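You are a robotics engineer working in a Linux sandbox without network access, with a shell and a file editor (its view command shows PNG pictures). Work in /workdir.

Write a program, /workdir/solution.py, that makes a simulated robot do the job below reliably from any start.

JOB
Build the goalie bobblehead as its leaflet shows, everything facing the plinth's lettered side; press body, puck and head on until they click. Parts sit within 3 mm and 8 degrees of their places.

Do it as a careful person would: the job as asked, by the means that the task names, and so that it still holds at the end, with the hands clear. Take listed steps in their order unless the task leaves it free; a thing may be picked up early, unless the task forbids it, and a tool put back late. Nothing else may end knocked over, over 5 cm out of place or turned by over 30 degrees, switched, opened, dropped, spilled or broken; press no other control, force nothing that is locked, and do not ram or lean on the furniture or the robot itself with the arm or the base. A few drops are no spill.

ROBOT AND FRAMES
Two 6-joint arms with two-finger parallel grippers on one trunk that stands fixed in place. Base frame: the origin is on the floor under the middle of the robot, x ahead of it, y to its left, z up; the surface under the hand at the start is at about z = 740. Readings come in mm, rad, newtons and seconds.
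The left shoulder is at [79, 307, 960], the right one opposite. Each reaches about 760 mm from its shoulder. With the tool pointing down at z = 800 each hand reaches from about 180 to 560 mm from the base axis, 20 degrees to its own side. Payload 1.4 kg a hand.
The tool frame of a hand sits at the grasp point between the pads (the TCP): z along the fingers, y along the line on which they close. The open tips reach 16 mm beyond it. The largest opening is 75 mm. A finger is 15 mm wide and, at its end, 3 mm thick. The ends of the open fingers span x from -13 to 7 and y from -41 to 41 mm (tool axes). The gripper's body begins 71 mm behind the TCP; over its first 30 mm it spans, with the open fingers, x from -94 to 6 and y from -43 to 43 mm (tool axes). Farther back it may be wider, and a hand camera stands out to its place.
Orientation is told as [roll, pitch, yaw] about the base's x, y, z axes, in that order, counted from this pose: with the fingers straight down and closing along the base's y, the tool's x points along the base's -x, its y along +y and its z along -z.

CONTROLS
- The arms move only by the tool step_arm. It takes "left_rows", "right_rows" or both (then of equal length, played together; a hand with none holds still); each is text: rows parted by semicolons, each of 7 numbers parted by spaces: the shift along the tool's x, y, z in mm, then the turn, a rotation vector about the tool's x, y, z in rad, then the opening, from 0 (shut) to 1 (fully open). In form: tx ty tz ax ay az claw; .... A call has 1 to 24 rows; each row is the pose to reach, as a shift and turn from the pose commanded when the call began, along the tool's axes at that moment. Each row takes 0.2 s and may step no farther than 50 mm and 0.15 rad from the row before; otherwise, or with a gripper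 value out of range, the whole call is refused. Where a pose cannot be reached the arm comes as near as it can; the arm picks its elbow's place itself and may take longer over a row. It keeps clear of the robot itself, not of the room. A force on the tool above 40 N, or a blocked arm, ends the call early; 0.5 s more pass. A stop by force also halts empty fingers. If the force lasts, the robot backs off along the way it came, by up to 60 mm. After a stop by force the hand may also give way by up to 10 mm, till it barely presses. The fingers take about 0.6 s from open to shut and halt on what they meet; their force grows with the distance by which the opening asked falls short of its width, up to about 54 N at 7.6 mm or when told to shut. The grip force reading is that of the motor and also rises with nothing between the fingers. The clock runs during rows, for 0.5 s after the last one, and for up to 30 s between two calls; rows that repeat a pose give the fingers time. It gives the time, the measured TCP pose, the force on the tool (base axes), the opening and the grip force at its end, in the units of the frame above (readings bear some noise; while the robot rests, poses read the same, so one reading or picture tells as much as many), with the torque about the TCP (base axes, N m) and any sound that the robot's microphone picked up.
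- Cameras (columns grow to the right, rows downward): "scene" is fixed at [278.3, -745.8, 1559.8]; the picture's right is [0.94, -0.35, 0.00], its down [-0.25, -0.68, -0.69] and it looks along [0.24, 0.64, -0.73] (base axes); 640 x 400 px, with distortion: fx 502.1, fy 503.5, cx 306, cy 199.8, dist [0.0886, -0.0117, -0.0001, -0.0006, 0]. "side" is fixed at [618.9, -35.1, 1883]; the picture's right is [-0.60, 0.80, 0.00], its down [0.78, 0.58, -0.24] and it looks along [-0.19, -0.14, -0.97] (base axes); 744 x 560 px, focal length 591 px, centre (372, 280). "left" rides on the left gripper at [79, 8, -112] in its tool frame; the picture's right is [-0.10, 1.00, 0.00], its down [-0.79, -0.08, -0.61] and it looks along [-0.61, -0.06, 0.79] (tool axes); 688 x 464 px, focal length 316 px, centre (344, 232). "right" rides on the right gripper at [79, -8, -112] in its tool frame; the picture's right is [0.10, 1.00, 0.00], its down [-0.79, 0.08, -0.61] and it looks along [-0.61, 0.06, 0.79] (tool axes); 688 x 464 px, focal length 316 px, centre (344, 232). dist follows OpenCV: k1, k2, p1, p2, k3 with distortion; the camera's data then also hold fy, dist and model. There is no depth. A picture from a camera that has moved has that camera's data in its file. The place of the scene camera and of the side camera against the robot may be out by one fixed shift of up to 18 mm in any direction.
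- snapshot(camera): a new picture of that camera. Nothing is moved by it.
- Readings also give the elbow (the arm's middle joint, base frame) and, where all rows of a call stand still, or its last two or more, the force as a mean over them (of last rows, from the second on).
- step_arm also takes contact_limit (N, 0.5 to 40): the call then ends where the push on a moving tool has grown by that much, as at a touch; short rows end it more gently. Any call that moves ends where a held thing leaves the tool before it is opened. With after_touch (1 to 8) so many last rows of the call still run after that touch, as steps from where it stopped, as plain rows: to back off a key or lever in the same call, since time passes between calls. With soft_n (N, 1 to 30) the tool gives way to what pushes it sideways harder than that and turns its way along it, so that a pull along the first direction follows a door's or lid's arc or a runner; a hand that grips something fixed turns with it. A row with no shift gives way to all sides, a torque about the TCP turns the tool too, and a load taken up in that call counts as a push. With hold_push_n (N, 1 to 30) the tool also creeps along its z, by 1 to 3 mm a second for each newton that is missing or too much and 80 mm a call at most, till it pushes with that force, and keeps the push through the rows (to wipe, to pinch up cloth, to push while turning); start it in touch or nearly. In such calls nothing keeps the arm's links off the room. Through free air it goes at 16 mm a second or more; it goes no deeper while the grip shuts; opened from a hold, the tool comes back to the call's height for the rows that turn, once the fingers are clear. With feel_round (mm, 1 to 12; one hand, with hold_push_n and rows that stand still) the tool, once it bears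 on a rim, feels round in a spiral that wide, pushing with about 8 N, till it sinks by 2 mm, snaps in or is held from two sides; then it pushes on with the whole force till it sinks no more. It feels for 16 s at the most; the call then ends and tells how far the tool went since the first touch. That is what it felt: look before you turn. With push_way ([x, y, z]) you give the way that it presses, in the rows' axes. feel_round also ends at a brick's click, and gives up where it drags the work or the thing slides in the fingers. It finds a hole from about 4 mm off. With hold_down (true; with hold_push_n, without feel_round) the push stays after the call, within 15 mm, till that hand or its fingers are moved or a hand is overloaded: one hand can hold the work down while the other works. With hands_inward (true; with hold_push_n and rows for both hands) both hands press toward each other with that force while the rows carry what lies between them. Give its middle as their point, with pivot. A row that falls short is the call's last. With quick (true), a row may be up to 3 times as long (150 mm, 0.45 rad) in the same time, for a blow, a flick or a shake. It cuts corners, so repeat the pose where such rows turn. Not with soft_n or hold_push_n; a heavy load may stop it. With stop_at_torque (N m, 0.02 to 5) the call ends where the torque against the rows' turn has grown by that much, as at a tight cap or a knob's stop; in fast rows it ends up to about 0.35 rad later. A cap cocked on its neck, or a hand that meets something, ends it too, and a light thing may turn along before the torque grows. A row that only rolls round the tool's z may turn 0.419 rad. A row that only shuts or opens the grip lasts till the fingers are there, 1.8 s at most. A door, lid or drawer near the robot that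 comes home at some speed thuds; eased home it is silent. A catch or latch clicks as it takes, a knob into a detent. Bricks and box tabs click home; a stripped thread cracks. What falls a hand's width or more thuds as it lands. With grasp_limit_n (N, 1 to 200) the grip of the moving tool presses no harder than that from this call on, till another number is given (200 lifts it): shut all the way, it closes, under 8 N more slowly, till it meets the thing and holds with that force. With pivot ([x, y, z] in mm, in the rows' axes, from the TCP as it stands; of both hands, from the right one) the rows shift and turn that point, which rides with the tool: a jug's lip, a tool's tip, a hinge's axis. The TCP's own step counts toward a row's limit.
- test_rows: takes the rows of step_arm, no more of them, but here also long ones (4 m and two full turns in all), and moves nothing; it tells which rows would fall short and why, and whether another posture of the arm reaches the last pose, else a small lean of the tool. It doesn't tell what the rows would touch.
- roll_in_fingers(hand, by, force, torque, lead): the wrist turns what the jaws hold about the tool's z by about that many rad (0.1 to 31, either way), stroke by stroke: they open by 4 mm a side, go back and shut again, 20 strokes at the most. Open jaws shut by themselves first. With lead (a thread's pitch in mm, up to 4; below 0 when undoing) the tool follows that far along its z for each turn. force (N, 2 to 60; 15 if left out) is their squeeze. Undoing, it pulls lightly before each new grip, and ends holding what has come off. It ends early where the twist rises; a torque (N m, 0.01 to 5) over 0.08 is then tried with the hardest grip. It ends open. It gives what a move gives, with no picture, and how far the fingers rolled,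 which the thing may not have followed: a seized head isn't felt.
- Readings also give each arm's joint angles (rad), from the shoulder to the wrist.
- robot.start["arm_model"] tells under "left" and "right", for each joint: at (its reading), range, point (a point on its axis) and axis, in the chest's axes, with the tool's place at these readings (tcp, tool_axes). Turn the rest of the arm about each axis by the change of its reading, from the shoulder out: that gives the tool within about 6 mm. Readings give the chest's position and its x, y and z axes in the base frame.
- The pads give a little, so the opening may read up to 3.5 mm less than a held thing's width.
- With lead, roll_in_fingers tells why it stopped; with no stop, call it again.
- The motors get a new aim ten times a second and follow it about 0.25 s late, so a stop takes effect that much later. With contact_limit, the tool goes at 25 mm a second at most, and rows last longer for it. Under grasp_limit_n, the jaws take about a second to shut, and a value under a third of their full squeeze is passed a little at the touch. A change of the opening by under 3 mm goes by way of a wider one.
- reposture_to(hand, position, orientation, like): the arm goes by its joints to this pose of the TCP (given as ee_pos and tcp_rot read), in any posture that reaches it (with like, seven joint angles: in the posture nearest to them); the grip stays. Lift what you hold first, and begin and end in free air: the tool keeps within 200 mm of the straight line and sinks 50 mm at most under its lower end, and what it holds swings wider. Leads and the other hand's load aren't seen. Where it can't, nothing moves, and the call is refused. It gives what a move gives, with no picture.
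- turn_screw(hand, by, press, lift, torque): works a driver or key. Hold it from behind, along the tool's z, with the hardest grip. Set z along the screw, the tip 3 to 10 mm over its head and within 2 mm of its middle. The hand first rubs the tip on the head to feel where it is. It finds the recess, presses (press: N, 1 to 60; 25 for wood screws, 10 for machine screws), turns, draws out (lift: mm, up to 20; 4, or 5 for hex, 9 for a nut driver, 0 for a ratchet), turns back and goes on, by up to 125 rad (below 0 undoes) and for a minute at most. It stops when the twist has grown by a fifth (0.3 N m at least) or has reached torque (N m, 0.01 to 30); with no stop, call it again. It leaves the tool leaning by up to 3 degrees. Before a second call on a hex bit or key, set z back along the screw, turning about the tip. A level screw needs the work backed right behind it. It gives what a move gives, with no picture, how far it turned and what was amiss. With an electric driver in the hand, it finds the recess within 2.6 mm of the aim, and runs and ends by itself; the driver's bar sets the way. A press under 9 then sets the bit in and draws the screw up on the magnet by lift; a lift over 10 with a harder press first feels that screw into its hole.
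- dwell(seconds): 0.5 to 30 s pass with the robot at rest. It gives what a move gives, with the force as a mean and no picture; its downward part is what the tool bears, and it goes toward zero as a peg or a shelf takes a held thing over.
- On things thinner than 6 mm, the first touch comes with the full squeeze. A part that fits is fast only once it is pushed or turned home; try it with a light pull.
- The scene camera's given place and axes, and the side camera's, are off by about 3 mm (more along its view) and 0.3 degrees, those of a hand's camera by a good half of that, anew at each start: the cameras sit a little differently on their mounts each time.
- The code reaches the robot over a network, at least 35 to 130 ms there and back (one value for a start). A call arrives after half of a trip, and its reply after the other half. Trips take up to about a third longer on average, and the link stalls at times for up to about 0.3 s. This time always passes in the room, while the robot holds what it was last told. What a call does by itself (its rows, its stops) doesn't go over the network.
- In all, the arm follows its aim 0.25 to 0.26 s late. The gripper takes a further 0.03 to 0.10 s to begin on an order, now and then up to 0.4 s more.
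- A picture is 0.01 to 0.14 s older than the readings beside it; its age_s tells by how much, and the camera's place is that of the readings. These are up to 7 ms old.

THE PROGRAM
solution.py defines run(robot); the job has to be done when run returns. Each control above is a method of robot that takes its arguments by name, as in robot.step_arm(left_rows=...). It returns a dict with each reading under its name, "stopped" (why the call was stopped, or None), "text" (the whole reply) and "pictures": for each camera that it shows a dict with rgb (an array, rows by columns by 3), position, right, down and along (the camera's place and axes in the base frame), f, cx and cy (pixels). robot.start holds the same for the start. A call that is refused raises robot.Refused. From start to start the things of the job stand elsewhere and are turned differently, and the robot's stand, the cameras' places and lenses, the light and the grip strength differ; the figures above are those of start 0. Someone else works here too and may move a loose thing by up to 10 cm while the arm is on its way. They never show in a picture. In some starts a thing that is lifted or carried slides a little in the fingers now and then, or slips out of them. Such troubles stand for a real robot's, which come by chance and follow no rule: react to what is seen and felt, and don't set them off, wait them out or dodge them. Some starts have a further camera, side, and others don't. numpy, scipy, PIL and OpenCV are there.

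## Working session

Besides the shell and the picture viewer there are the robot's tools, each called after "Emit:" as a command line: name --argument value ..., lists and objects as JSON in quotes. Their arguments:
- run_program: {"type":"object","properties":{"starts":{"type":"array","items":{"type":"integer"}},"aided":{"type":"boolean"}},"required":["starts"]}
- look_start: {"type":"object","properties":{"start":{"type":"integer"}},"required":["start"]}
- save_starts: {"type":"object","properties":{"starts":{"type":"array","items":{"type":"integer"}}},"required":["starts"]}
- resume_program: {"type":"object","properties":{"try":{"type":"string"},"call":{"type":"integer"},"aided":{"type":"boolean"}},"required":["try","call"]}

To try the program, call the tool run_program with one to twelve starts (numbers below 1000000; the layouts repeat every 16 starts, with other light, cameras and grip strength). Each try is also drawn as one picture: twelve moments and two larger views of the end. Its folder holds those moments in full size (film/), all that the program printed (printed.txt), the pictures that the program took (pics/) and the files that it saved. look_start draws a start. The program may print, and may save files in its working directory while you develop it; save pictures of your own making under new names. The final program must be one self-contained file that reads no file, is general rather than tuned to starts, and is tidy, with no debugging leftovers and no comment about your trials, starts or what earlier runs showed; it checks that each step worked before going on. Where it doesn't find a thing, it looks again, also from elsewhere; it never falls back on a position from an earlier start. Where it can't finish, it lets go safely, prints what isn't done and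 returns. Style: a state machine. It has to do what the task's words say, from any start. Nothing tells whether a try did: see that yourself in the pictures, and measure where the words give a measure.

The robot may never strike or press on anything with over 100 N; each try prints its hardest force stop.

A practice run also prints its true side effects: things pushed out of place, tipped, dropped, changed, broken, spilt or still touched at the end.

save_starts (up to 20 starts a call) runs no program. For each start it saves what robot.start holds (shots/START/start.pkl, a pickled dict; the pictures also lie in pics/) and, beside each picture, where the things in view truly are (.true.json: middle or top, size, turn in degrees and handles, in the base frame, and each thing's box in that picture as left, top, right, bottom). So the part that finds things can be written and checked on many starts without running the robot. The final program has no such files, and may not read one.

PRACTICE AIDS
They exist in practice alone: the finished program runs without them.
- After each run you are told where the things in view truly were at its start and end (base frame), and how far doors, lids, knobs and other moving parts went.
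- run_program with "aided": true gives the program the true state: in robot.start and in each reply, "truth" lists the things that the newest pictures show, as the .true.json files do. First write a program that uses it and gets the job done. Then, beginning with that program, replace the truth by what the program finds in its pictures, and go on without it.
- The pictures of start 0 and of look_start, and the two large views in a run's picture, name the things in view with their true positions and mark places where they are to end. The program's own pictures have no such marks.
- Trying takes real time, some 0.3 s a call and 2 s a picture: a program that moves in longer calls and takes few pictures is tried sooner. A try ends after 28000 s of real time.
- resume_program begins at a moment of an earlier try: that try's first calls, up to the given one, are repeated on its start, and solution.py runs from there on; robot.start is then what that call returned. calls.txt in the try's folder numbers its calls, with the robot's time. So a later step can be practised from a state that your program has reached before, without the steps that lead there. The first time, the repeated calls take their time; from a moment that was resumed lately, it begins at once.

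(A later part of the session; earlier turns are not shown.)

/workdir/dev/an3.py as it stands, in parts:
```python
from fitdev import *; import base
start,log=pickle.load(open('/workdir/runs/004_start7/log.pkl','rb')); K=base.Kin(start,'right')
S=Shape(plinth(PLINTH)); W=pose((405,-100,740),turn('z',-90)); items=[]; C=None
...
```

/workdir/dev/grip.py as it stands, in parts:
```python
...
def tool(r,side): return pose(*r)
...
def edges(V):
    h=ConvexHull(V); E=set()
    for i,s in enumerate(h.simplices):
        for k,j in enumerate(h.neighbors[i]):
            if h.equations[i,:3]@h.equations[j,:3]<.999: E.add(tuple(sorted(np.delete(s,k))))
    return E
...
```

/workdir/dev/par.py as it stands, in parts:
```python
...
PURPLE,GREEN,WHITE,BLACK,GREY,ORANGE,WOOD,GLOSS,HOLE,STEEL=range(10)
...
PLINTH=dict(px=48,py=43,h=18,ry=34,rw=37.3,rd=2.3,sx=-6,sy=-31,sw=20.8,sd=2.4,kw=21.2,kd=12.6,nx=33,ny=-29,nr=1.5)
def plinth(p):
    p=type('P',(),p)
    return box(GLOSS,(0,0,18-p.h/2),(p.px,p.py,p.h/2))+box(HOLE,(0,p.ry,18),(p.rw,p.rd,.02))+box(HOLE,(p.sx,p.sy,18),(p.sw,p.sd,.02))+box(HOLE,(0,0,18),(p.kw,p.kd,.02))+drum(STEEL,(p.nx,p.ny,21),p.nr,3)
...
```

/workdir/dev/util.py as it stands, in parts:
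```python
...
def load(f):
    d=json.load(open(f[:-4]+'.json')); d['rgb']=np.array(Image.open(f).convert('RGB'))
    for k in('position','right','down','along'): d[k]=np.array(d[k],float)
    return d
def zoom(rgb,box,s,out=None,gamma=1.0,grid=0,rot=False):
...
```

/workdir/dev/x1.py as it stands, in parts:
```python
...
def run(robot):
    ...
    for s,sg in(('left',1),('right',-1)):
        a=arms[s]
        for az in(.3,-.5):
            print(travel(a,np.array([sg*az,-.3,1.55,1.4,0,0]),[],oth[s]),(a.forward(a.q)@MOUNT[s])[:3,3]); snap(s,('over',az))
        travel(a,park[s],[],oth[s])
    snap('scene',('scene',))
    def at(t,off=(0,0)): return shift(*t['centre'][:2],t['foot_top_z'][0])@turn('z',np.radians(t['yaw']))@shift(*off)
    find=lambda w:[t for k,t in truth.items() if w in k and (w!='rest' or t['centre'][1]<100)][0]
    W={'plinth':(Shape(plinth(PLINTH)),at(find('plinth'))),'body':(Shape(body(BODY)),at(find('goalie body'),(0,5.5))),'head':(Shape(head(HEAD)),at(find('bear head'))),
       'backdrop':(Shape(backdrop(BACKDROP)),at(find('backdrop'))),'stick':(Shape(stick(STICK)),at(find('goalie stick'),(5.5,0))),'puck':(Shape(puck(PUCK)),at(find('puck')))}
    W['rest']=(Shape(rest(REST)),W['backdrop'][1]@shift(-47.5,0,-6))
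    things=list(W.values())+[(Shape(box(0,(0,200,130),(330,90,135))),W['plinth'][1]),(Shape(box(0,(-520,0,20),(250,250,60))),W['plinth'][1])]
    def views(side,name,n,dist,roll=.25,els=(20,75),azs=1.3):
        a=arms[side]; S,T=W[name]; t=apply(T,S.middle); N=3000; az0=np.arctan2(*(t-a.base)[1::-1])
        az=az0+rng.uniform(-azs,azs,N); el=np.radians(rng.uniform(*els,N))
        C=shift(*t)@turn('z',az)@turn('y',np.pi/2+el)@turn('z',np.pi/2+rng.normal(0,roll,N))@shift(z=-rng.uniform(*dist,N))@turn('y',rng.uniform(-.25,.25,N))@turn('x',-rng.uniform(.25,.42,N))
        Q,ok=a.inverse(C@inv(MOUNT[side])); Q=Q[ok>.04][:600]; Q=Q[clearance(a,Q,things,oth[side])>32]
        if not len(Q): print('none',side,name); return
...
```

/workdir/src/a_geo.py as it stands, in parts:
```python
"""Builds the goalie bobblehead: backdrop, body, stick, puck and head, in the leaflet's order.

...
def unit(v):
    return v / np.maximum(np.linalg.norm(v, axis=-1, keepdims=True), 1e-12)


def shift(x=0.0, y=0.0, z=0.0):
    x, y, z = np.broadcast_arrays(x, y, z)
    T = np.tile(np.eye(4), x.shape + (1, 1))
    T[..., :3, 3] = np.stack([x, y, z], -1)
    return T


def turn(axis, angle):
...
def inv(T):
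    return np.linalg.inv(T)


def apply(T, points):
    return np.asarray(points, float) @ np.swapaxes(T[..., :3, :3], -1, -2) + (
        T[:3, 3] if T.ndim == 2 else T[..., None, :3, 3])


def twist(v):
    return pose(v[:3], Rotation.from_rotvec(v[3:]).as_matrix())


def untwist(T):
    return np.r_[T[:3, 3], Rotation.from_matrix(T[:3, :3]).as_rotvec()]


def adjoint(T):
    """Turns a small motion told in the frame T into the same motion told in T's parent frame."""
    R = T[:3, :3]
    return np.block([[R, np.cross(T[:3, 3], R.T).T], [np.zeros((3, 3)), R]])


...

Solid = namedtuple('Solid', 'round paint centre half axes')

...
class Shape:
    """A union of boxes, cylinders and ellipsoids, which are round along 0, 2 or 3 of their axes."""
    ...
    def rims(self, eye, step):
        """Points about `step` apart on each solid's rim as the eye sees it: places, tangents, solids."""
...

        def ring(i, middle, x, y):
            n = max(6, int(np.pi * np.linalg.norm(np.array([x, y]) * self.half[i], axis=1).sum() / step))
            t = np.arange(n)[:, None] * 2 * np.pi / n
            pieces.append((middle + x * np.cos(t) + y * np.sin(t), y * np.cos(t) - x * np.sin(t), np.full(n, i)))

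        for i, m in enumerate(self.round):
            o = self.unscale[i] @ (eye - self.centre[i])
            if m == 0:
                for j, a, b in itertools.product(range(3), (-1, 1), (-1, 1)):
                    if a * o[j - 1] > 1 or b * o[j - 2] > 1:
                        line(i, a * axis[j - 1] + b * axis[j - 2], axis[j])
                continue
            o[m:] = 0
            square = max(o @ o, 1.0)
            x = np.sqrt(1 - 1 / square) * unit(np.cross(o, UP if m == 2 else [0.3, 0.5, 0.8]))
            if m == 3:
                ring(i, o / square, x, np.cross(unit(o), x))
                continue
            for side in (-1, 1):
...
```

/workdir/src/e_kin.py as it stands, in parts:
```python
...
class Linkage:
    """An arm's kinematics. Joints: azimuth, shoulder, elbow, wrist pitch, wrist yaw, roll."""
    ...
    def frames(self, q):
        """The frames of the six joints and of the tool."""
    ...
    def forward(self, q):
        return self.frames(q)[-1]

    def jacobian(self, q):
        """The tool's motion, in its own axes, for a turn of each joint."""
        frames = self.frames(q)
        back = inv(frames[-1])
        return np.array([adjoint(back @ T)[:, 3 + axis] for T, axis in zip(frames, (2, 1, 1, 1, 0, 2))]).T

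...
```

```bash
cd /workdir; cat > src/c_vision.py <<'E'
# ---------------------------------------------------------------- pictures

FINGER_HULLS = np.array([
    [(7, 0, 16), (7, 3, 16), (-2, 0, 16), (-14, 0, 1), (-55, 1, -35), (7, 26, -48), (3, 27, -70), (3, 1, -70)],
    [(-55, 1, -35), (-94, 1, -44), (-94, 1, -70), (3, 1, -70), (3, 27, -70), (3, 27, -58), (3, 1, -58), (-55, 20, -50)]])
PALM_HULL = np.array(list(itertools.product((6, -94), (-46, 46), (-56, -120))))


def sample(image, uv):
    uv = np.asarray(uv, np.float32)
    return cv2.remap(image, uv[..., 0], uv[..., 1], cv2.INTER_LINEAR, borderMode=cv2.BORDER_REPLICATE)


def contrast(a, b):
    """The step between two colours, with a change of hue counting threefold, and that per brightness."""
    mean, step = (a + b) / 2, b - a
    along = (step * unit(mean + 5)).sum(-1)
    size = np.sqrt(np.maximum(9 * (step ** 2).sum(-1) - 8 * along ** 2, 0))
    return size, size / (mean.mean(-1) + 12)


def tint_and_light(rgb):
    log = np.log(rgb + 3)
    return np.stack([log[..., 0] - log[..., 1], log[..., 2] - log[..., 1], log.mean(-1)], -1)


class View:
    """A picture, its colours measured against the table's, and where the hand is not in the way."""

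    def __init__(self, picture, table_tint=None):
        self.rgb = picture['rgb'].astype(np.float32)
        self.f, self.centre = picture['f'], np.array([picture['cx'], picture['cy']]) - 0.5
        self.clear = np.ones(self.rgb.shape[:2], np.float32)
        colour = tint_and_light(cv2.GaussianBlur(self.rgb, (0, 0), 0.8))
        tint = colour[::4, ::4, :2].reshape(-1, 2)
        self.tint, spread = ((0.42, -0.45), 0.25) if table_tint is None else (table_tint, 0.1)
        for spread in (spread, 0.12, 0.08):
            weight = np.exp(-0.5 * ((tint - self.tint) ** 2).sum(1) / spread ** 2)
            self.tint = (weight @ tint + 300 * np.array(self.tint)) / (weight.sum() + 300)
        colour[..., :2] -= self.tint
        wood = np.exp(-0.5 * (colour[::8, ::8, :2] ** 2).sum(-1) / 0.08 ** 2) + 1e-4
        light = cv2.GaussianBlur(wood * colour[::8, ::8, 2], (0, 0), 8) / cv2.GaussianBlur(wood, (0, 0), 8)
        colour[..., 2] -= cv2.resize(light, self.size)
        self.colour = colour

    @property
    def size(self):
        return self.rgb.shape[1::-1]

    def project(self, points):
        return points[..., :2] / np.maximum(points[..., 2:], 1) * self.f + self.centre

    def rays(self, uv):
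        return np.c_[(uv - self.centre) / self.f, np.ones(len(uv))]

    def shows(self, uv):
        inside = ((uv >= 2) & (uv < np.array(self.size) - 3)).all(-1)
        x, y = (uv * inside[..., None]).round().astype(int).T
        return inside & (self.clear[y, x].T > 0.5)

    def hide_hand(self, mount, opening):
        fingers = [(hull + [0, opening / 2, 0]) * [1, side, 1] for hull in FINGER_HULLS for side in (-1, 1)]
        for hull in [PALM_HULL, *fingers]:
            corners = self.project(apply(inv(mount), hull)).round().astype(np.int32)
            cv2.fillConvexPoly(self.clear, cv2.convexHull(corners), 0)
        self.clear = cv2.erode(self.clear, np.ones((5, 5), np.uint8))

    def window(self, middle, half, zoom):
        """The square round a pixel, made smaller by the factor zoom."""
        part, n = copy.copy(self), int(half / zoom) + 1
        part.f, part.centre = self.f / zoom, (self.centre - middle) / zoom + n
        to_part = np.c_[np.eye(2) / zoom, n - middle / zoom]
        for name, blur, border in (('rgb', 0.45, 1), ('colour', 0.3, 1), ('clear', 0.01, 0)):
            image = cv2.GaussianBlur(getattr(self, name), (0, 0), blur * zoom)
            setattr(part, name, cv2.warpAffine(image, to_part, (2 * n + 1, 2 * n + 1), borderMode=border))
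        return part


def cast(scene, rays):
    """Nearest hits of a camera's rays in a list of (shape, pose): depth, which shape, solid, face, paint."""
    depth, hits = np.full(len(rays), np.inf), np.full((4, len(rays)), -1)
    for i, (shape, T) in enumerate(scene):
        d, solid, face = shape.cast(-T[:3, 3] @ T[:3, :3], rays @ T[:3, :3])
        k = d < depth
        depth[k], hits[:, k] = d[k], np.array([np.full(len(d), i), solid, face, shape.paint[solid]])[:, k]
    return depth, *hits


Outline = namedtuple('Outline', 'points uv normal paints')


def outline(view, scene, index, spacing=2.5):
    """The visible edges of one shape of a scene, with the paints on their two sides (-1: unknown)."""
    shape, T = scene[index]
    eye = inv(T)[:3, 3]
    points, tangent, solid = shape.rims(eye, spacing * np.linalg.norm(eye - shape.middle) / view.f)
    seen = apply(T, points)
    uv = view.project(seen)
    normal = unit(view.project(apply(T, points + 0.01 * tangent)) - uv)[:, ::-1] * [1, -1]
    k = np.flatnonzero(view.shows(uv) & (seen[:, 2] > 20))
    k = k[cast(scene, view.rays(uv[k]))[0] > seen[k, 2] - 0.4]
    sides = view.rays(np.r_[uv[k] - 0.7 * normal[k], uv[k] + 0.7 * normal[k]])
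    _, owner, hit, face, paint = (a.reshape(2, -1) for a in cast(scene, sides))
    own = (owner == index) & (hit == solid[k])
    keep = own.any(0) & ((paint[0] != paint[1]) | (owner[0] != owner[1]) | (own.all(0) & (face[0] != face[1])))
    k = k[keep]
    return Outline(points[k], uv[k], normal[k], paint[:, keep].T)


def match(view, edges, sigma):
    """How far along its normal each edge lies in the picture, and how well it shows (0 to 1)."""
    t = np.arange(-int(2.5 * sigma) - 3, int(2.5 * sigma) + 3.1, 0.5)
    uv = edges.uv[:, None] + t[:, None] * edges.normal[:, None]
    rgb = sample(view.rgb, uv)
    size, strength = contrast(rgb[:, :-4], rgb[:, 4:])
    left, mid, right, t = size[:, :-2], size[:, 1:-1], size[:, 2:], t[3:-3]
    merit = ((mid >= left) & (mid > right)) * (strength / (strength + 0.25))[:, 1:-1]
    fits = [paint_fit(sample(view.colour, uv[:, part]), paint[:, None])
            for part, paint in ((slice(0, -6), edges.paints[:, 0]), (slice(6, None), edges.paints[:, 1]))]
    merit = merit * (0.3 + 0.7 * fits[0]) * (0.3 + 0.7 * fits[1])
    best = np.arange(len(uv)), (merit * np.exp(-0.5 * (t / sigma) ** 2)).argmax(1)
    vertex = (left - right)[best] / (2 * (left - 2 * mid + right)[best] - 1e-6)
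    return t[best[1]] + 0.5 * np.clip(vertex, -0.5, 0.5), merit[best]


def pixel_jacobian(view, T, points, normal):
    """How edge points move along their normals in the picture when their shape moves in its own axes."""
    seen = apply(T, points)
    pull = np.c_[normal, -(normal * seen[:, :2] / seen[:, 2:]).sum(1)] * view.f / seen[:, 2:] @ T[:3, :3]
    return np.c_[pull, np.cross(points, pull)]


E
cat > dev/lib.py <<'E'
import sys,pickle,json,glob,os,time
from PIL import Image
for f in ('src/a_geo.py','dev/par.py','src/c_vision.py','src/e_kin.py'): exec(open('/workdir/'+f).read())
np.set_printoptions(linewidth=200,suppress=True,precision=2)
MOUNT = {side: shift(79.2, 7.8 * s, -112.3) @ turn('z', np.radians(90 + 5.57 * s)) @ turn('x', np.radians(-37.77)) for side, s in (('left', 1), ('right', -1))}
def paint_fit(c,p): return np.ones(c.shape[:-1])
def tile(ims,out,cols):
    w=max(i.shape[1] for i in ims); h=max(i.shape[0] for i in ims)
    W=np.zeros((h*((len(ims)+cols-1)//cols),w*cols,3),np.uint8)
    for j,i in enumerate(ims): W[(j//cols)*h:(j//cols)*h+i.shape[0],(j%cols)*w:(j%cols)*w+i.shape[1]]=i
    Image.fromarray(W).save(out)
def crop(v,uv,size=300,dots=True,text=''):
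    if not len(uv): return np.zeros((size,size,3),np.uint8)
    c=(uv.min(0)+uv.max(0))/2; s=size/((uv.max(0)-uv.min(0)).max()+16); M=np.c_[-np.eye(2)*s,size/2+c*s]
    im=cv2.warpAffine((255*(v.rgb/255)**.55).astype(np.uint8),M,(size,size),flags=cv2.INTER_CUBIC)
    if dots:
        for u in uv@M[:,:2].T+M[:,2]: cv2.circle(im,tuple((u*8).astype(int)),5 if size>320 else 2,(0,255,255),-1,cv2.LINE_AA,3)
    cv2.putText(im,text,(2,12),0,.42,(255,255,0)); return im
def coarse(v,scene,R,idx=None):
    E=[outline(v,scene,i,3) for i in (idx or range(len(scene)))]; uv=np.vstack([e.uv for e in E]); n=np.vstack([e.normal for e in E])
    if len(uv)<10: return np.zeros(2)
    g=np.stack(np.meshgrid(*[np.arange(-R,R+1,1.5)]*2),-1).reshape(-1,2); im=cv2.GaussianBlur(v.rgb,(0,0),1.2); p=uv+g[:,None]
    e=contrast(sample(im,p-1.5*n),sample(im,p+1.5*n))[1]; return g[(e/(e+.4)).mean(1).argmax()]
def refine(v,scene,idx,sigs=(3,2.5,2,1.5,1,1,1),prior=(.02,100)):
    # rigid motion of the whole scene, about the shape idx[0]
    for sig in sigs:
        T0=scene[idx[0]][1]; J=[];D=[];Wt=[]
        for i in idx:
            e=outline(v,scene,i)
            if len(e.uv)<3: continue
            d,w=match(v,e,sig); J.append(pixel_jacobian(v,scene[i][1],e.points,e.normal)@adjoint(inv(scene[i][1])@T0)); D.append(d); Wt.append(w)
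        if not J: return scene,0,np.zeros((6,6))
        J,d,w=np.vstack(J),np.concatenate(D),np.concatenate(Wt); x=np.zeros(6)
        for _ in range(5):
            W=w/(1+((d-J@x)/(.5*sig))**2); H=J.T@(W[:,None]*J); x=np.linalg.solve(H+np.diag([prior[0]]*3+[prior[1]]*3)*sig,J.T@(W*d))
        M=T0@twist(x)@inv(T0); scene=[(s,M@T) for s,T in scene]
    return scene,np.mean((np.abs(d-J@x)<.7)&(w>.1)),H
def loadrun(run):
    st,log,hist,base=pickle.load(open(f'/workdir/runs/{run}/log.pkl','rb')); truth={t['name']:t for l in [st]+log for t in l['truth'] if not('rest' in t['name'] and t['centre'][1]>100)}
    def at(w,off=(0,0),dy=0):
        t=[t for k,t in truth.items() if w in k][0]; return shift(*t['centre'][:2],t['foot_top_z'][0])@turn('z',np.radians(t['yaw']+dy))@shift(*off)
    W={'plinth':at('bobblehead plinth'),'body':at('goalie body',(0,5.5)),'head':at('bear head',(0,2),-90),'backdrop':at('backdrop'),'stick':at('goalie stick',(5.5,0)),'puck':at('puck'),'rest':at('slotted rest')}
    return st,log,hist,{s:Linkage(b) for s,b in base.items()},W
E
cat > dev/an4.py <<'E'
exec(open('/workdir/dev/lib.py').read())
S=Shape(plinth(PLINTH)); out={}
for run in('007_start23','007_start30','007_start21'):
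    st,log,hist,L,W=loadrun(run); ims=[]; rows=[]
    for i,l in enumerate(log):
        if l['tag']!=('plinth',): continue
        s=l['cam']; v=View(l['pic']); v.hide_hand(MOUNT[s],75); tool=L[s].forward(l['q'][s]); T=inv(tool@MOUNT[s])@W['plinth']
        g=coarse(v,[(S,T)],36); T=shift(*(g*T[2,3]/v.f))@T; sc,fit,H=refine(v,[(S,T)],[0],(5,4,3,2,1.5,1,1,1)); T=sc[0][1]
        true=W['plinth']@inv(T)@inv(MOUNT[s]); e=untwist(inv(tool)@true); R=tool[:3,:3]
        rows.append((i,s,l['q'][s],l['cmd'][s],T,fit,H)); ims.append(crop(v,outline(v,sc,0).uv,200,text='%d %.2f'%(i,fit)))
        if run[-2:]=='23': print(i,s[0],l['q'][s].round(1),'tool',e[:3].round(1),np.degrees(e[3:]).round(1),'world',(R@e[:3]).round(1),np.degrees(R@e[3:]).round(1),round(fit,2))
    out[run]=rows
    if run[-2:]=='30': tile(ims,'/tmp/m1.png',10)
pickle.dump(out,open('/tmp/pl.pkl','wb'))
E
python3 dev/an4.py
```

```text
5 r [ 0.1  0.3  1.9  0.8 -0.5  0.5] tool [-5.1  1.3 -4.6] [0.4 2.8 0.7] world [ 5.2 -2.5  4. ] [0.6 2.8 0.7] 0.84
6 r [ 0.2 -0.1  2.5  0.2 -0.2  0.4] tool [-2.  -4.9  3.4] [-0.5  2.8  0.1] world [ 2.7 -4.1 -3.9] [0.8 2.5 1.1] 0.81
7 r [0.6 0.3 2.2 0.  0.  0.4] tool [-0.6 -7.9  4.9] [-0.1  2.9 -0.7] world [ 4.2 -6.3 -5.5] [-0.7  2.6  1.2] 0.72
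8 r [0.8 0.3 2.2 0.1 0.7 0.5] tool [ 1.7 -7.1 10.4] [-0.4  2.4 -2.2] world [ 6.8 -8.9 -6.1] [-1.5  2.7  1. ] 0.7
9 r [0.7 0.5 1.9 0.5 0.3 1.2] tool [-2.6 -7.9  3.9] [ 0.6  2.  -1.7] world [-0.5 -8.5 -3.6] [-0.2  2.1  1.6] 0.7
10 r [0.7 0.6 1.4 1.3 0.3 1.5] tool [-10.3  -3.8   3. ] [ 1.8  2.9 -1.4] world [  4.4 -10.4   1.1] [0.8 3.6 0.2] 0.85
11 r [0.9 1.  1.2 1.4 0.9 1.7] tool [  1.6 -11.    4. ] [-0.7  0.3 -0.8] world [ -6.2 -10.    1. ] [0.3 0.7 0.9] 0.6
12 r [0.9 1.  0.8 1.5 0.5 1. ] tool [-6.5 -8.1  3. ] [-0.1  3.8 -1.9] world [ 6.6 -8.1  2.8] [-0.2  4.3 -0.1] 0.79
13 r [0.7 0.6 1.3 1.2 0.2 0.4] tool [-0.3 -6.1  4.8] [-0.7  2.7 -1. ] world [ 3.1 -6.2 -3.6] [-0.4  2.9  0.5] 0.85
14 r [ 0.5  0.6  1.3  1.4 -0.2 -0.8] tool [-2.2 -3.5 -0.8] [-2.6  1.2 -0.3] world [4.1 0.9 0.1] [-0.2  2.8  0.8] 0.76
15 r [ 0.5  0.2  1.9  0.6 -0.1 -0.5] tool [ 1.7 -1.7  4. ] [-2.5  1.5 -0.7] world [ 1.6 -1.4 -4.1] [-0.1  2.6  1.4] 0.83
16 r [ 0.3  0.3  1.9  0.7 -0.4 -1.5] tool [-0.   1.2  3.2] [-1.6 -1.3  0. ] world [-1.   1.1 -3.1] [0.8 1.7 0.8] 0.81
17 r [ 0.7  0.2  2.1  0.4 -0.1 -1.6] tool [5.5 3.2 6.8] [-2.9 -2.1 -0.4] world [ 3.4 -4.  -7.7] [-0.6  3.3  1.3] 0.73
18 r [ 0.6  0.6  1.6  1.2  0.  -1.8] tool [-2.8  4.8  6.6] [ 0.7 -0.7  0.1] world [-6.1 -2.7 -5.5] [ 0.9  0.1 -0.3] 0.81
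19 r [ 0.2 -0.2  2.5  0.3 -0.5 -1.6] tool [-0.   2.2  6.5] [-1.4 -1.4  0.1] world [ 0.1  3.3 -6. ] [0.8 1.4 1.2] 0.85
20 r [ 0.3  0.1  2.6 -0.2 -0.6 -0.6] tool [ 2.2 -2.9  2.5] [-1.6  0.6  0.2] world [ 2.7 -1.  -3.4] [0.1 1.3 1.1] 0.8
21 r [ 0.8  0.   2.6 -0.2  0.3 -1. ] tool [6.7 2.  8.5] [-3.3  0.4 -1.6] world [ 5.6 -4.1 -8.6] [-2.   2.7  1.4] 0.79
22 r [ 0.7 -0.1  2.6  0.1  0.3  1.5] tool [-4.1 -6.7  7.8] [ 2.1  1.7 -1.7] world [ 3.  -6.5 -8.4] [-1.1  2.5  1.6] 0.82
23 r [1.  0.5 2.  0.8 0.8 1.9] tool [ -1.4 -12.8   5. ] [ 0.6  0.8 -1.8] world [ -5.3 -12.1  -4. ] [-0.7  1.7  0.8] 0.76
24 r [ 0.4  0.4  1.7  1.1 -0.1  1.9] tool [-8.2  1.6  1.3] [ 3.   2.7 -0.7] world [ 2.3 -7.9 -1.8] [2.4 3.3 0.7] 0.85
45 l [-0.5  0.1  2.4 -0.2  0.6 -0.3] tool [ 1.6  1.7 -8.8] [-1.8  1.3 -1.1] world [-2.4  8.2  3.2] [1.9 1.3 0.9] 0.81
46 l [-1.1  0.4  2.3 -0.5 -0.5  0.1] tool [ 6.7  5.1 -0.2] [-0.9  1.1  0.7] world [ 1.1  7.6 -3.4] [1.4 0.1 0.7] 0.81
47 l [-1.   0.6  1.8  0.2 -0.6 -1. ] tool [2.9 4.  3. ] [-0.6 -0.1  1.1] world [-0.2  3.1 -4.9] [ 1.2 -0.1 -0.4] 0.83
48 l [-0.8  0.8  1.   1.1 -0.1 -2. ] tool [-0.1  0.9  3.4] [-0.6 -0.7  0.5] world [-0.1  0.2 -3.5] [ 1.   0.2 -0.4] 0.86
49 l [-0.9  0.9  0.7  1.4 -0.2 -0.2] tool [-1.5  3.5  1.3] [-1.1  1.8 -0.1] world [ 3.4  2.1 -0.6] [1.9 0.9 0.5] 0.89
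50 l [-0.9  1.   0.6  1.5  0.1  1.4] tool [ 2.6 -3.   4.3] [-0.9  2.5 -0.2] world [-0.4  3.8 -4.5] [ 1.1 -2.4  0.2] 0.82
51 l [-1.   0.8  1.5  0.4 -0.1  1. ] tool [ 6.9 -1.5  3.1] [0.7 2.4 0.7] world [ 2.8  5.6 -4.4] [ 2.6 -0.4  0.4] 0.7
52 l [-0.6  0.4  2.1 -0.   0.6  1.4] tool [ 3.4 -3.4  2.4] [0.5 1.1 0. ] world [-0.5  1.4 -5.2] [ 1.2 -0.1  0.3] 0.83
```

View /tmp/m1.png

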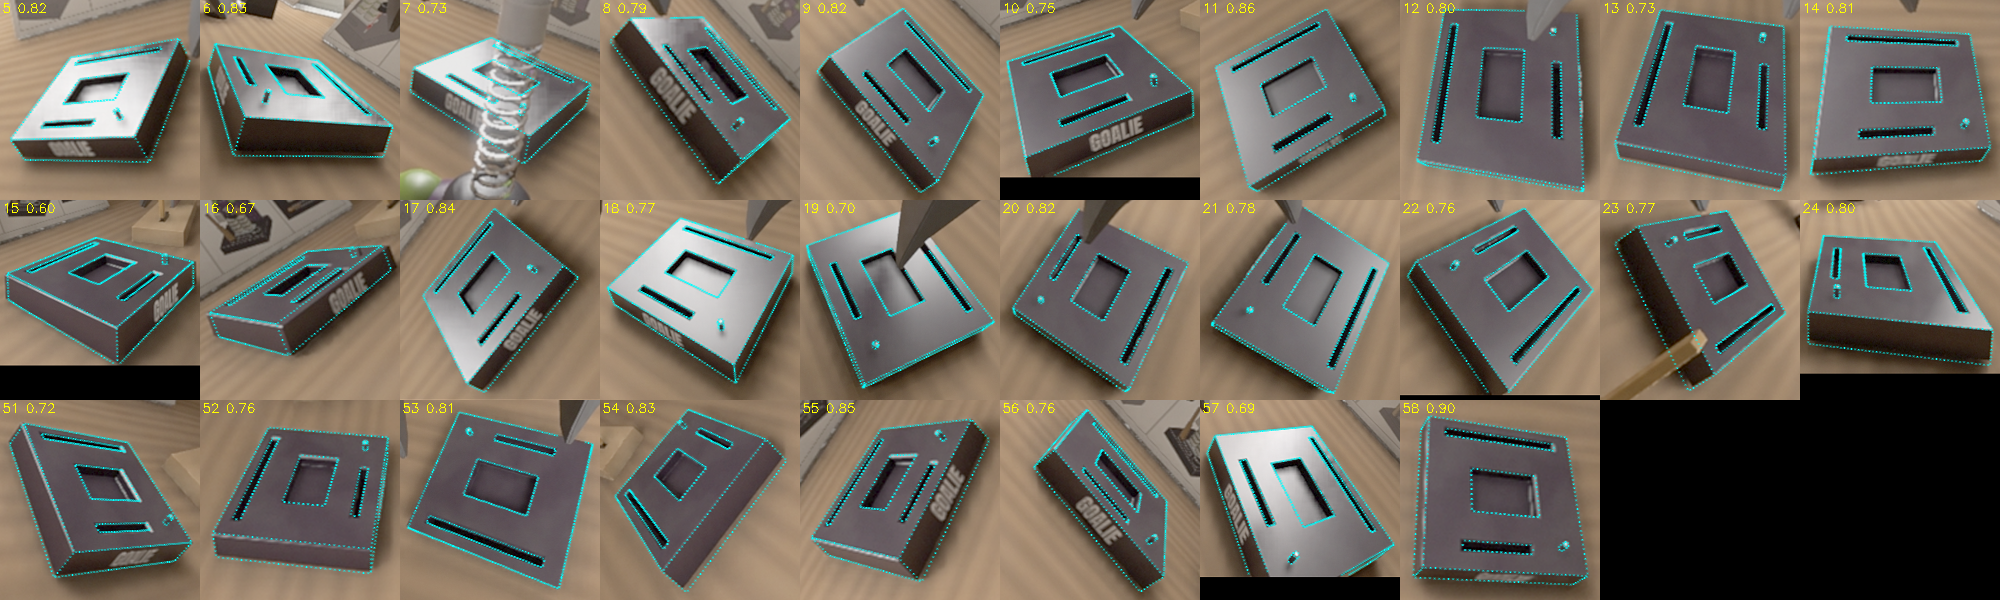

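```bash
cd /workdir; cat > /tmp/a.py <<'E'
exec(open('/workdir/dev/lib.py').read())
S=Shape(plinth(PLINTH)); out=pickle.load(open('/tmp/pl.pkl','rb')); ims=[]
for run,ids in(('007_start30',(5,13,55)),('007_start21',(6,10,14))):
    st,log,hist,L,W=loadrun(run)
    for i,s,q,cmd,T,fit,H in out[run]:
        if i in ids: v=View(log[i]['pic']); ims.append(crop(v,outline(v,[(S,T)],0).uv,640,dots=False,text='%d %.0f'%(i,T[2,3])))
tile(ims,'/tmp/m1.png',3)
E
python3 /tmp/a.py
cat > dev/an5.py <<'E'
exec(open('/workdir/dev/lib.py').read())
out=pickle.load(open('/tmp/pl.pkl','rb'))
def torque(L,q):
    F=L.frames(q); masses=[(1,(0,0,130),1.3),(2,(0,0,130),1.0),(3,(-30,0,60),.6),(6,(-44,0,-110),.9)]; t=np.zeros(6)
    for j,ax in enumerate((2,1,1,1,0,2)):
        for k,p,m in masses:
            if k>=j: t[j]+=np.cross(apply(F[k],p)-F[j][:3,3],[0,0,-m*9.81e-3])@F[j][:3,ax]
    return t
for use in ('om','omb','omg','omgb','omgbl','omgbt','omgbs'):
  print(use)
  for run,rows in out.items():
    st,log,hist,L,W=loadrun(run); A=[];y=[];Hs=[]
    for i,s,q,cmd,T,fit,H in rows:
        if s!='right' or fit<.65: continue
        tool=L[s].forward(q); T0=inv(tool@MOUNT[s])@W['plinth']; r=untwist(inv(T0)@T); Ad=-adjoint(inv(W['plinth'])@tool); J=Ad@L[s].jacobian(q)
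        cols={'o':(J,[.03]*6),'m':(-adjoint(inv(T0)),[1.5]*3+[.004]*3),'p':(np.eye(6)[:,[0,1,2,5]],[1,1,1,.01]),'b':(J*np.clip((cmd-q)/.006,-1,1),[.01]*6),'g':((J*torque(L[s],q))[:,1:5],[.01,.01,.03,.03]),'t':(Ad,[5]*3+[.03]*3),'s':(J*(q-[0,.5,1.7,.5,0,0]),[.02]*6),'l':(np.c_[J*np.sin(q),J*np.cos(q)],[.02]*12)}
        A.append(np.hstack([cols[k][0] for k in use+'p'])); sg=np.concatenate([cols[k][1] for k in use+'p']); y.append(r); Hs.append(inv(inv(H)*.25+np.diag([.8]*3+[.004]*3)**2))
    x=np.linalg.solve(sum(a.T@h@a for a,h in zip(A,Hs))+np.diag(sg**-2.),sum(a.T@h@r for a,h,r in zip(A,Hs,y)))
    res=np.array([r-a@x for a,r in zip(A,y)]); k=0; txt=''
    for c in use:
        n=len(cols[c][1]); txt+=' %s%s'%(c,(x[k:k+n]*np.where(np.array(cols[c][1])<.1,1000,1)).round(1) if c!='m' else x[k:k+3].round(1)); k+=n
    print('  rms',res[:,:3].std(0),np.degrees(res[:,3:].std(0)),txt if len(use)>3 else '')
E
python3 dev/an5.py
```

```text
om
  rms [1.43 1.62 1.31] [0.86 0.5  0.3 ] 
  rms [1.93 2.7  1.47] [0.77 0.45 0.44] 
  rms [1.57 2.17 1.78] [0.96 0.69 0.41] 
omb
  rms [0.97 1.7  1.3 ] [0.79 0.45 0.3 ] 
  rms [1.53 2.58 1.26] [0.67 0.46 0.39] 
  rms [1.46 1.88 1.66] [0.94 0.65 0.42] 
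omg
  rms [1.32 1.79 1.07] [0.85 0.43 0.32] 
  rms [1.85 2.79 1.31] [0.64 0.39 0.47] 
  rms [1.61 2.28 1.59] [0.93 0.64 0.42] 
omgb
  rms [0.9  1.73 1.07] [0.81 0.41 0.3 ]  o[-22.   20.6 -16.7  30.9 -30.1 -19.3] m[-0.7  1.7  3.2] g[-1.3  0.8  5.6 -4.8] b[-2.2 -2.1 -1.4 -1.3  0.5 -2.2]
  rms [1.34 2.66 1.11] [0.6  0.42 0.42]  o[ -6.5  25.1 -13.8  30.    0.1 -46.7] m[-0.5  1.  -0.3] g[ -0.7  -0.7   9.8 -15. ] b[-2.1 -2.5 -1.7 -2.1  1.5 -4.8]
  rms [1.45 2.01 1.5 ] [0.93 0.62 0.42]  o[ -4.7  19.1 -18.4  36.7   3.1  -4.9] m[-2.2 -0.4  2.4] g[-1.2  1.4  3.9 -5. ] b[-1.4 -2.1 -1.3 -4.1 -0.2 -3.2]
omgbl
  rms [0.78 1.46 1.06] [0.79 0.4  0.27]  o[ 24.3   8.5  26.7  10.6 -25.  -20.3] m[-0.5  1.6  3.4] g[ 1.9 -8.2 27.5 14.5] b[-3.1 -1.8 -1.3 -1.3  0.1 -1.2] l[-19.9 -33.6   4.   19.8  11.7  -2.  -45.3  -1.6   3.2  -3.6  -6.7  -1.4]
  rms [1.02 2.39 1.12] [0.59 0.4  0.35]  o[ 38.4  -5.1   4.1  19.    0.6 -46.2] m[-0.4 -0.   0.6] g[ 3.2 -5.7 16.7 20.4] b[-2.8 -2.2 -0.5 -1.4  0.2 -3.7] l[-12.8 -19.6   0.1  16.2  19.8  -1.5 -45.6   4.4  -7.8   8.5  -0.7  -3.2]
  rms [1.26 1.96 1.41] [0.89 0.57 0.34]  o[  9.2 -48.7  13.1  25.1  -2.9  -5.5] m[-2.1 -1.9  3.6] g[ 4.5 -6.5 10.2 17.6] b[-2.2 -1.2 -0.4 -2.8 -0.5 -1.6] l[  6.3 -29.7   1.    8.5  14.3  -3.1 -17.7  33.7   3.2  18.9   6.7  -0.4]
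omgbt
  rms [0.91 1.74 1.08] [0.81 0.41 0.31]  o[-21.9  20.8 -16.7  30.7 -30.1 -10.2] m[-0.1  0.1  0.3] g[-1.4  0.8  5.7 -5.6] b[-2.1 -2.1 -1.4 -1.3  0.5 -2.2] t[-2.5 -0.9  1.9  1.6  7.8 -8.7]
  rms [1.35 2.66 1.11] [0.6  0.42 0.42]  o[ -6.5  25.5 -14.   30.    0.  -24.5] m[-0.1  0.1 -0. ] g[ -0.7  -0.6   9.5 -15.6] b[-2.1 -2.5 -1.7 -2.2  1.5 -4.8] t[ -0.8  -1.4  -1.    1.7  -1.2 -22.3]
  rms [1.46 2.01 1.52] [0.93 0.62 0.43]  o[ -4.7  18.5 -18.3  36.5   3.3  -3.2] m[-0.2 -0.1  0.2] g[-1.1  1.3  4.6 -4. ] b[-1.4 -2.1 -1.3 -4.1 -0.1 -3.2] t[-0.7 -1.6  2.6 -6.7  5.9 -0.6]
omgbs
  rms [0.88 1.73 1.07] [0.79 0.4  0.28]  o[-24.8   4.1  14.4  17.1 -30.8 -20.9] m[-0.6  1.9  3.1] g[ 0.3 -4.4 22.1  5.4] b[-2.3 -1.6 -1.4 -1.5  0.5 -1.5] s[  4.1 -19.5  -5.2  11.9   6.3  -1.7]
  rms [1.33 2.64 1.1 ] [0.58 0.42 0.38]  o[ -9.5  -8.5 -11.5  36.4  -0.  -47.2] m[-0.5  0.1  0.6] g[ 2.8 -1.9  9.1 12.5] b[-2.5 -2.5 -1.3 -1.7  1.  -3.9] s[  6.6 -14.    8.1   1.8  13.3  -1. ]
  rms [1.43 1.96 1.35] [0.91 0.59 0.35]  o[ -7.5 -61.1  -8.4  54.9   2.9  -4.9] m[-2.1 -1.9  3.5] g[ 7.6 -2.4 -5.8 21.5] b[-1.9 -1.3 -0.6 -3.3 -0.8 -2.3] s[  7.7 -57.    2.6 -10.8  12.9  -1.9]
```

View /tmp/m1.png

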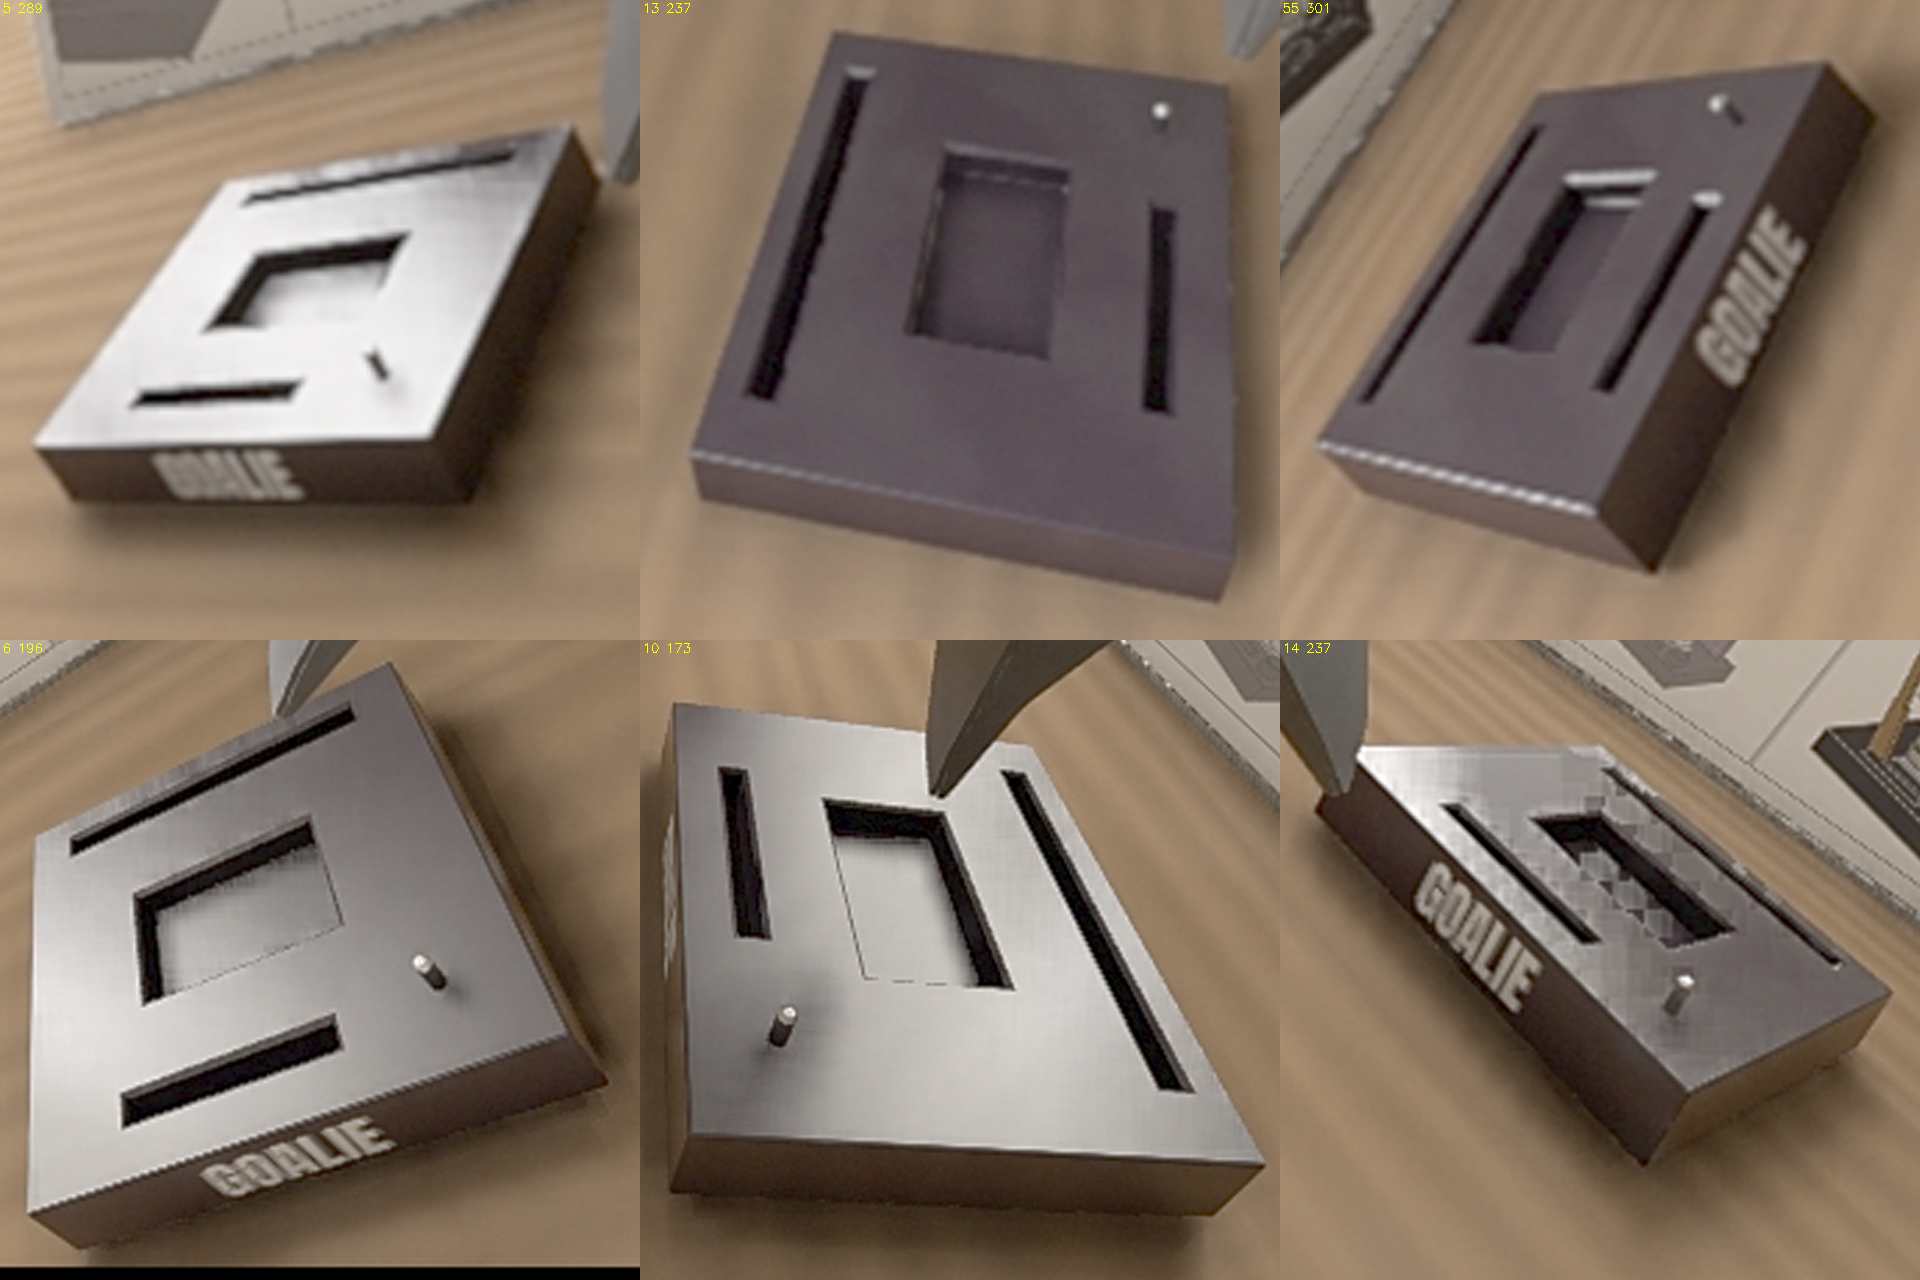

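```bash
cd /workdir; python3 - <<'E'
s=open('src/a_geo.py').read()
s=s.replace('''                    if a * o[j - 1] > 1 or b * o[j - 2] > 1:
''','''                    if a * o[j - 1] > 1 or b * o[j - 2] > 1:
''').replace('''            if m == 0:
                for j, a, b in''','''            if m == 0:
                o[2] *= self.paint[i] != HOLE    # a slot's far rim is chamfered and shows no clear edge
                for j, a, b in''')
s=s.replace('''Solid = namedtuple(''','''PURPLE, GREEN, WHITE, BLACK, GREY, ORANGE, WOOD, GLOSS, HOLE, STEEL = range(10)
Solid = namedtuple(''')
open('src/a_geo.py','w').write(s)
E
cat >> dev/lib.py <<'E'
def bundle(build,par,items,free,sigs=(2,1.5,1,1,1),prior=1.,pp=(.02,100)):
    # items: dict(v,scene,idx); shape scene[idx] is rebuilt; the whole scene moves rigidly
    par=dict(par); p0=np.array([par[k] for k in free],float); nf=len(free)
    for sig in sigs:
        S=Shape(build(par)); dS=[Shape(build({**par,k:par[k]+.01})) for k in free]; rows=[]
        for it in items:
            v,i=it['v'],it['idx']; T=it['scene'][i][1]; it['scene'][i]=(S,T); e=outline(v,it['scene'],i)
            X,_,I=S.rims(inv(T)[:3,3],2.5*np.linalg.norm(inv(T)[:3,3]-S.middle)/v.f); key={tuple(x):j for x,j in zip(X.round(6),I)}; I=np.array([key[tuple(x)] for x in e.points.round(6)])
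            U=np.einsum('nij,nj->ni',S.unscale[I],e.points-S.centre[I]); d,w=match(v,e,sig); J=pixel_jacobian(v,T,e.points,e.normal)
            G=np.array([((s.centre[I]+np.einsum('nij,nj->ni',s.scale[I],U)-e.points)*J[:,:3]).sum(1)/.01 for s in dS]).T; rows.append([J,G,d,w,np.zeros(6)])
        x=np.zeros(nf)
        for _ in range(5):
            H=prior*np.eye(nf); b=prior*.3*(p0-[par[k] for k in free]); keep=[]
            for J,G,d,w,y in rows:
                W=w/(1+((d-G@x-J@y)/(.5*sig))**2); A=inv(J.T@(W[:,None]*J)+np.diag([pp[0]]*3+[pp[1]]*3)); B=J.T@(W[:,None]*G); c=J.T@(W*d)
                H=H+G.T@(W[:,None]*G)-B.T@A@B; b=b+G.T@(W*d)-B.T@A@c; keep.append((A,B,c))
            x=np.linalg.solve(H,b)
            for r,(A,B,c) in zip(rows,keep): r[4]=A@(c-B@x)
        for k,v in zip(free,x): par[k]+=v
        for it,r in zip(items,rows):
            T=it['scene'][it['idx']][1]; M=T@twist(r[4])@inv(T); it['scene']=[(s,M@t) for s,t in it['scene']]
    R=[np.abs(d-G@x-J@y) for J,G,d,w,y in rows]; print('median res',np.median(np.concatenate(R)).round(3),'fit',np.mean(np.concatenate(R)<.7).round(3)); print(','.join('%s=%.2f'%(k,par[k]) for k in free))
    for it in items: it['scene'][it['idx']]=(Shape(build(par)),it['scene'][it['idx']][1])
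    return par
E
cat > /tmp/a.py <<'E'
exec(open('/workdir/dev/lib.py').read())
S=Shape(plinth(PLINTH)); out=pickle.load(open('/tmp/pl.pkl','rb'))
for run in out:
  st,log,hist,L,W=loadrun(run)
  for gamma in(.6,1,1.5,2.2):
    items=[]
    for i,s,q,cmd,T,fit,H in out[run]:
        if fit<.7: continue
        v=View(log[i]['pic']); v.hide_hand(MOUNT[s],75); v.rgb=80*(v.rgb/80)**gamma; items.append(dict(v=v,scene=[(S,T)],idx=0))
    print(run,gamma); bundle(plinth,PLINTH,items,'py h ry rw rd sx sy sw sd kw kd nx ny nr'.split(),sigs=(1.5,1,1))
E
python3 /tmp/a.py
```

```text
007_start23 0.6
median res 0.242 fit 0.868
py=43.08,h=17.52,ry=33.83,rw=37.26,rd=2.44,sx=-6.00,sy=-31.19,sw=21.10,sd=2.78,kw=21.09,kd=12.80,nx=33.16,ny=-29.01,nr=1.39
007_start23 1
median res 0.238 fit 0.87
py=43.03,h=17.76,ry=33.98,rw=37.35,rd=2.64,sx=-6.06,sy=-31.16,sw=21.17,sd=2.87,kw=21.11,kd=12.81,nx=33.19,ny=-29.00,nr=1.40
007_start23 1.5
median res 0.24 fit 0.862
py=43.00,h=18.01,ry=34.08,rw=37.39,rd=2.75,sx=-6.09,sy=-31.16,sw=21.20,sd=2.97,kw=21.11,kd=12.86,nx=33.21,ny=-29.01,nr=1.39
007_start23 2.2
median res 0.245 fit 0.852
py=43.01,h=18.14,ry=34.13,rw=37.45,rd=2.81,sx=-6.13,sy=-31.16,sw=21.24,sd=3.08,kw=21.13,kd=12.94,nx=33.20,ny=-29.03,nr=1.37
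007_start30 0.6
median res 0.225 fit 0.857
py=42.75,h=16.19,ry=34.16,rw=36.79,rd=2.41,sx=-6.16,sy=-30.85,sw=20.89,sd=2.50,kw=20.85,kd=12.55,nx=32.98,ny=-28.72,nr=1.20
007_start30 1
median res 0.2 fit 0.868
py=42.80,h=16.15,ry=34.17,rw=37.17,rd=2.68,sx=-6.15,sy=-30.95,sw=21.06,sd=2.73,kw=20.96,kd=12.75,nx=33.04,ny=-28.80,nr=1.17
007_start30 1.5
median res 0.184 fit 0.878
py=42.86,h=16.07,ry=34.15,rw=37.38,rd=2.89,sx=-6.09,sy=-31.03,sw=21.22,sd=2.95,kw=21.09,kd=12.99,nx=32.99,ny=-28.84,nr=1.13
007_start30 2.2
median res 0.181 fit 0.878
py=42.88,h=16.22,ry=34.11,rw=37.56,rd=3.08,sx=-6.00,sy=-31.08,sw=21.43,sd=3.16,kw=21.22,kd=13.20,nx=33.06,ny=-28.94,nr=1.17
007_start21 0.6
median res 0.209 fit 0.858
py=43.23,h=17.79,ry=34.04,rw=37.20,rd=2.26,sx=-6.09,sy=-31.30,sw=21.21,sd=2.72,kw=21.20,kd=13.03,nx=33.28,ny=-29.26,nr=1.30
007_start21 1
median res 0.196 fit 0.854
py=43.15,h=17.69,ry=33.93,rw=37.34,rd=2.37,sx=-6.13,sy=-31.28,sw=21.40,sd=2.89,kw=21.22,kd=13.11,nx=33.27,ny=-29.24,nr=1.33
007_start21 1.5
median res 0.189 fit 0.856
py=43.07,h=17.12,ry=33.82,rw=37.51,rd=2.48,sx=-6.12,sy=-31.28,sw=21.49,sd=3.01,kw=21.28,kd=13.17,nx=33.26,ny=-29.24,nr=1.35
007_start21 2.2
median res 0.196 fit 0.863
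py=43.01,h=16.97,ry=33.74,rw=37.60,rd=2.56,sx=-6.05,sy=-31.27,sw=21.53,sd=3.13,kw=21.35,kd=13.25,nx=33.24,ny=-29.24,nr=1.35
```

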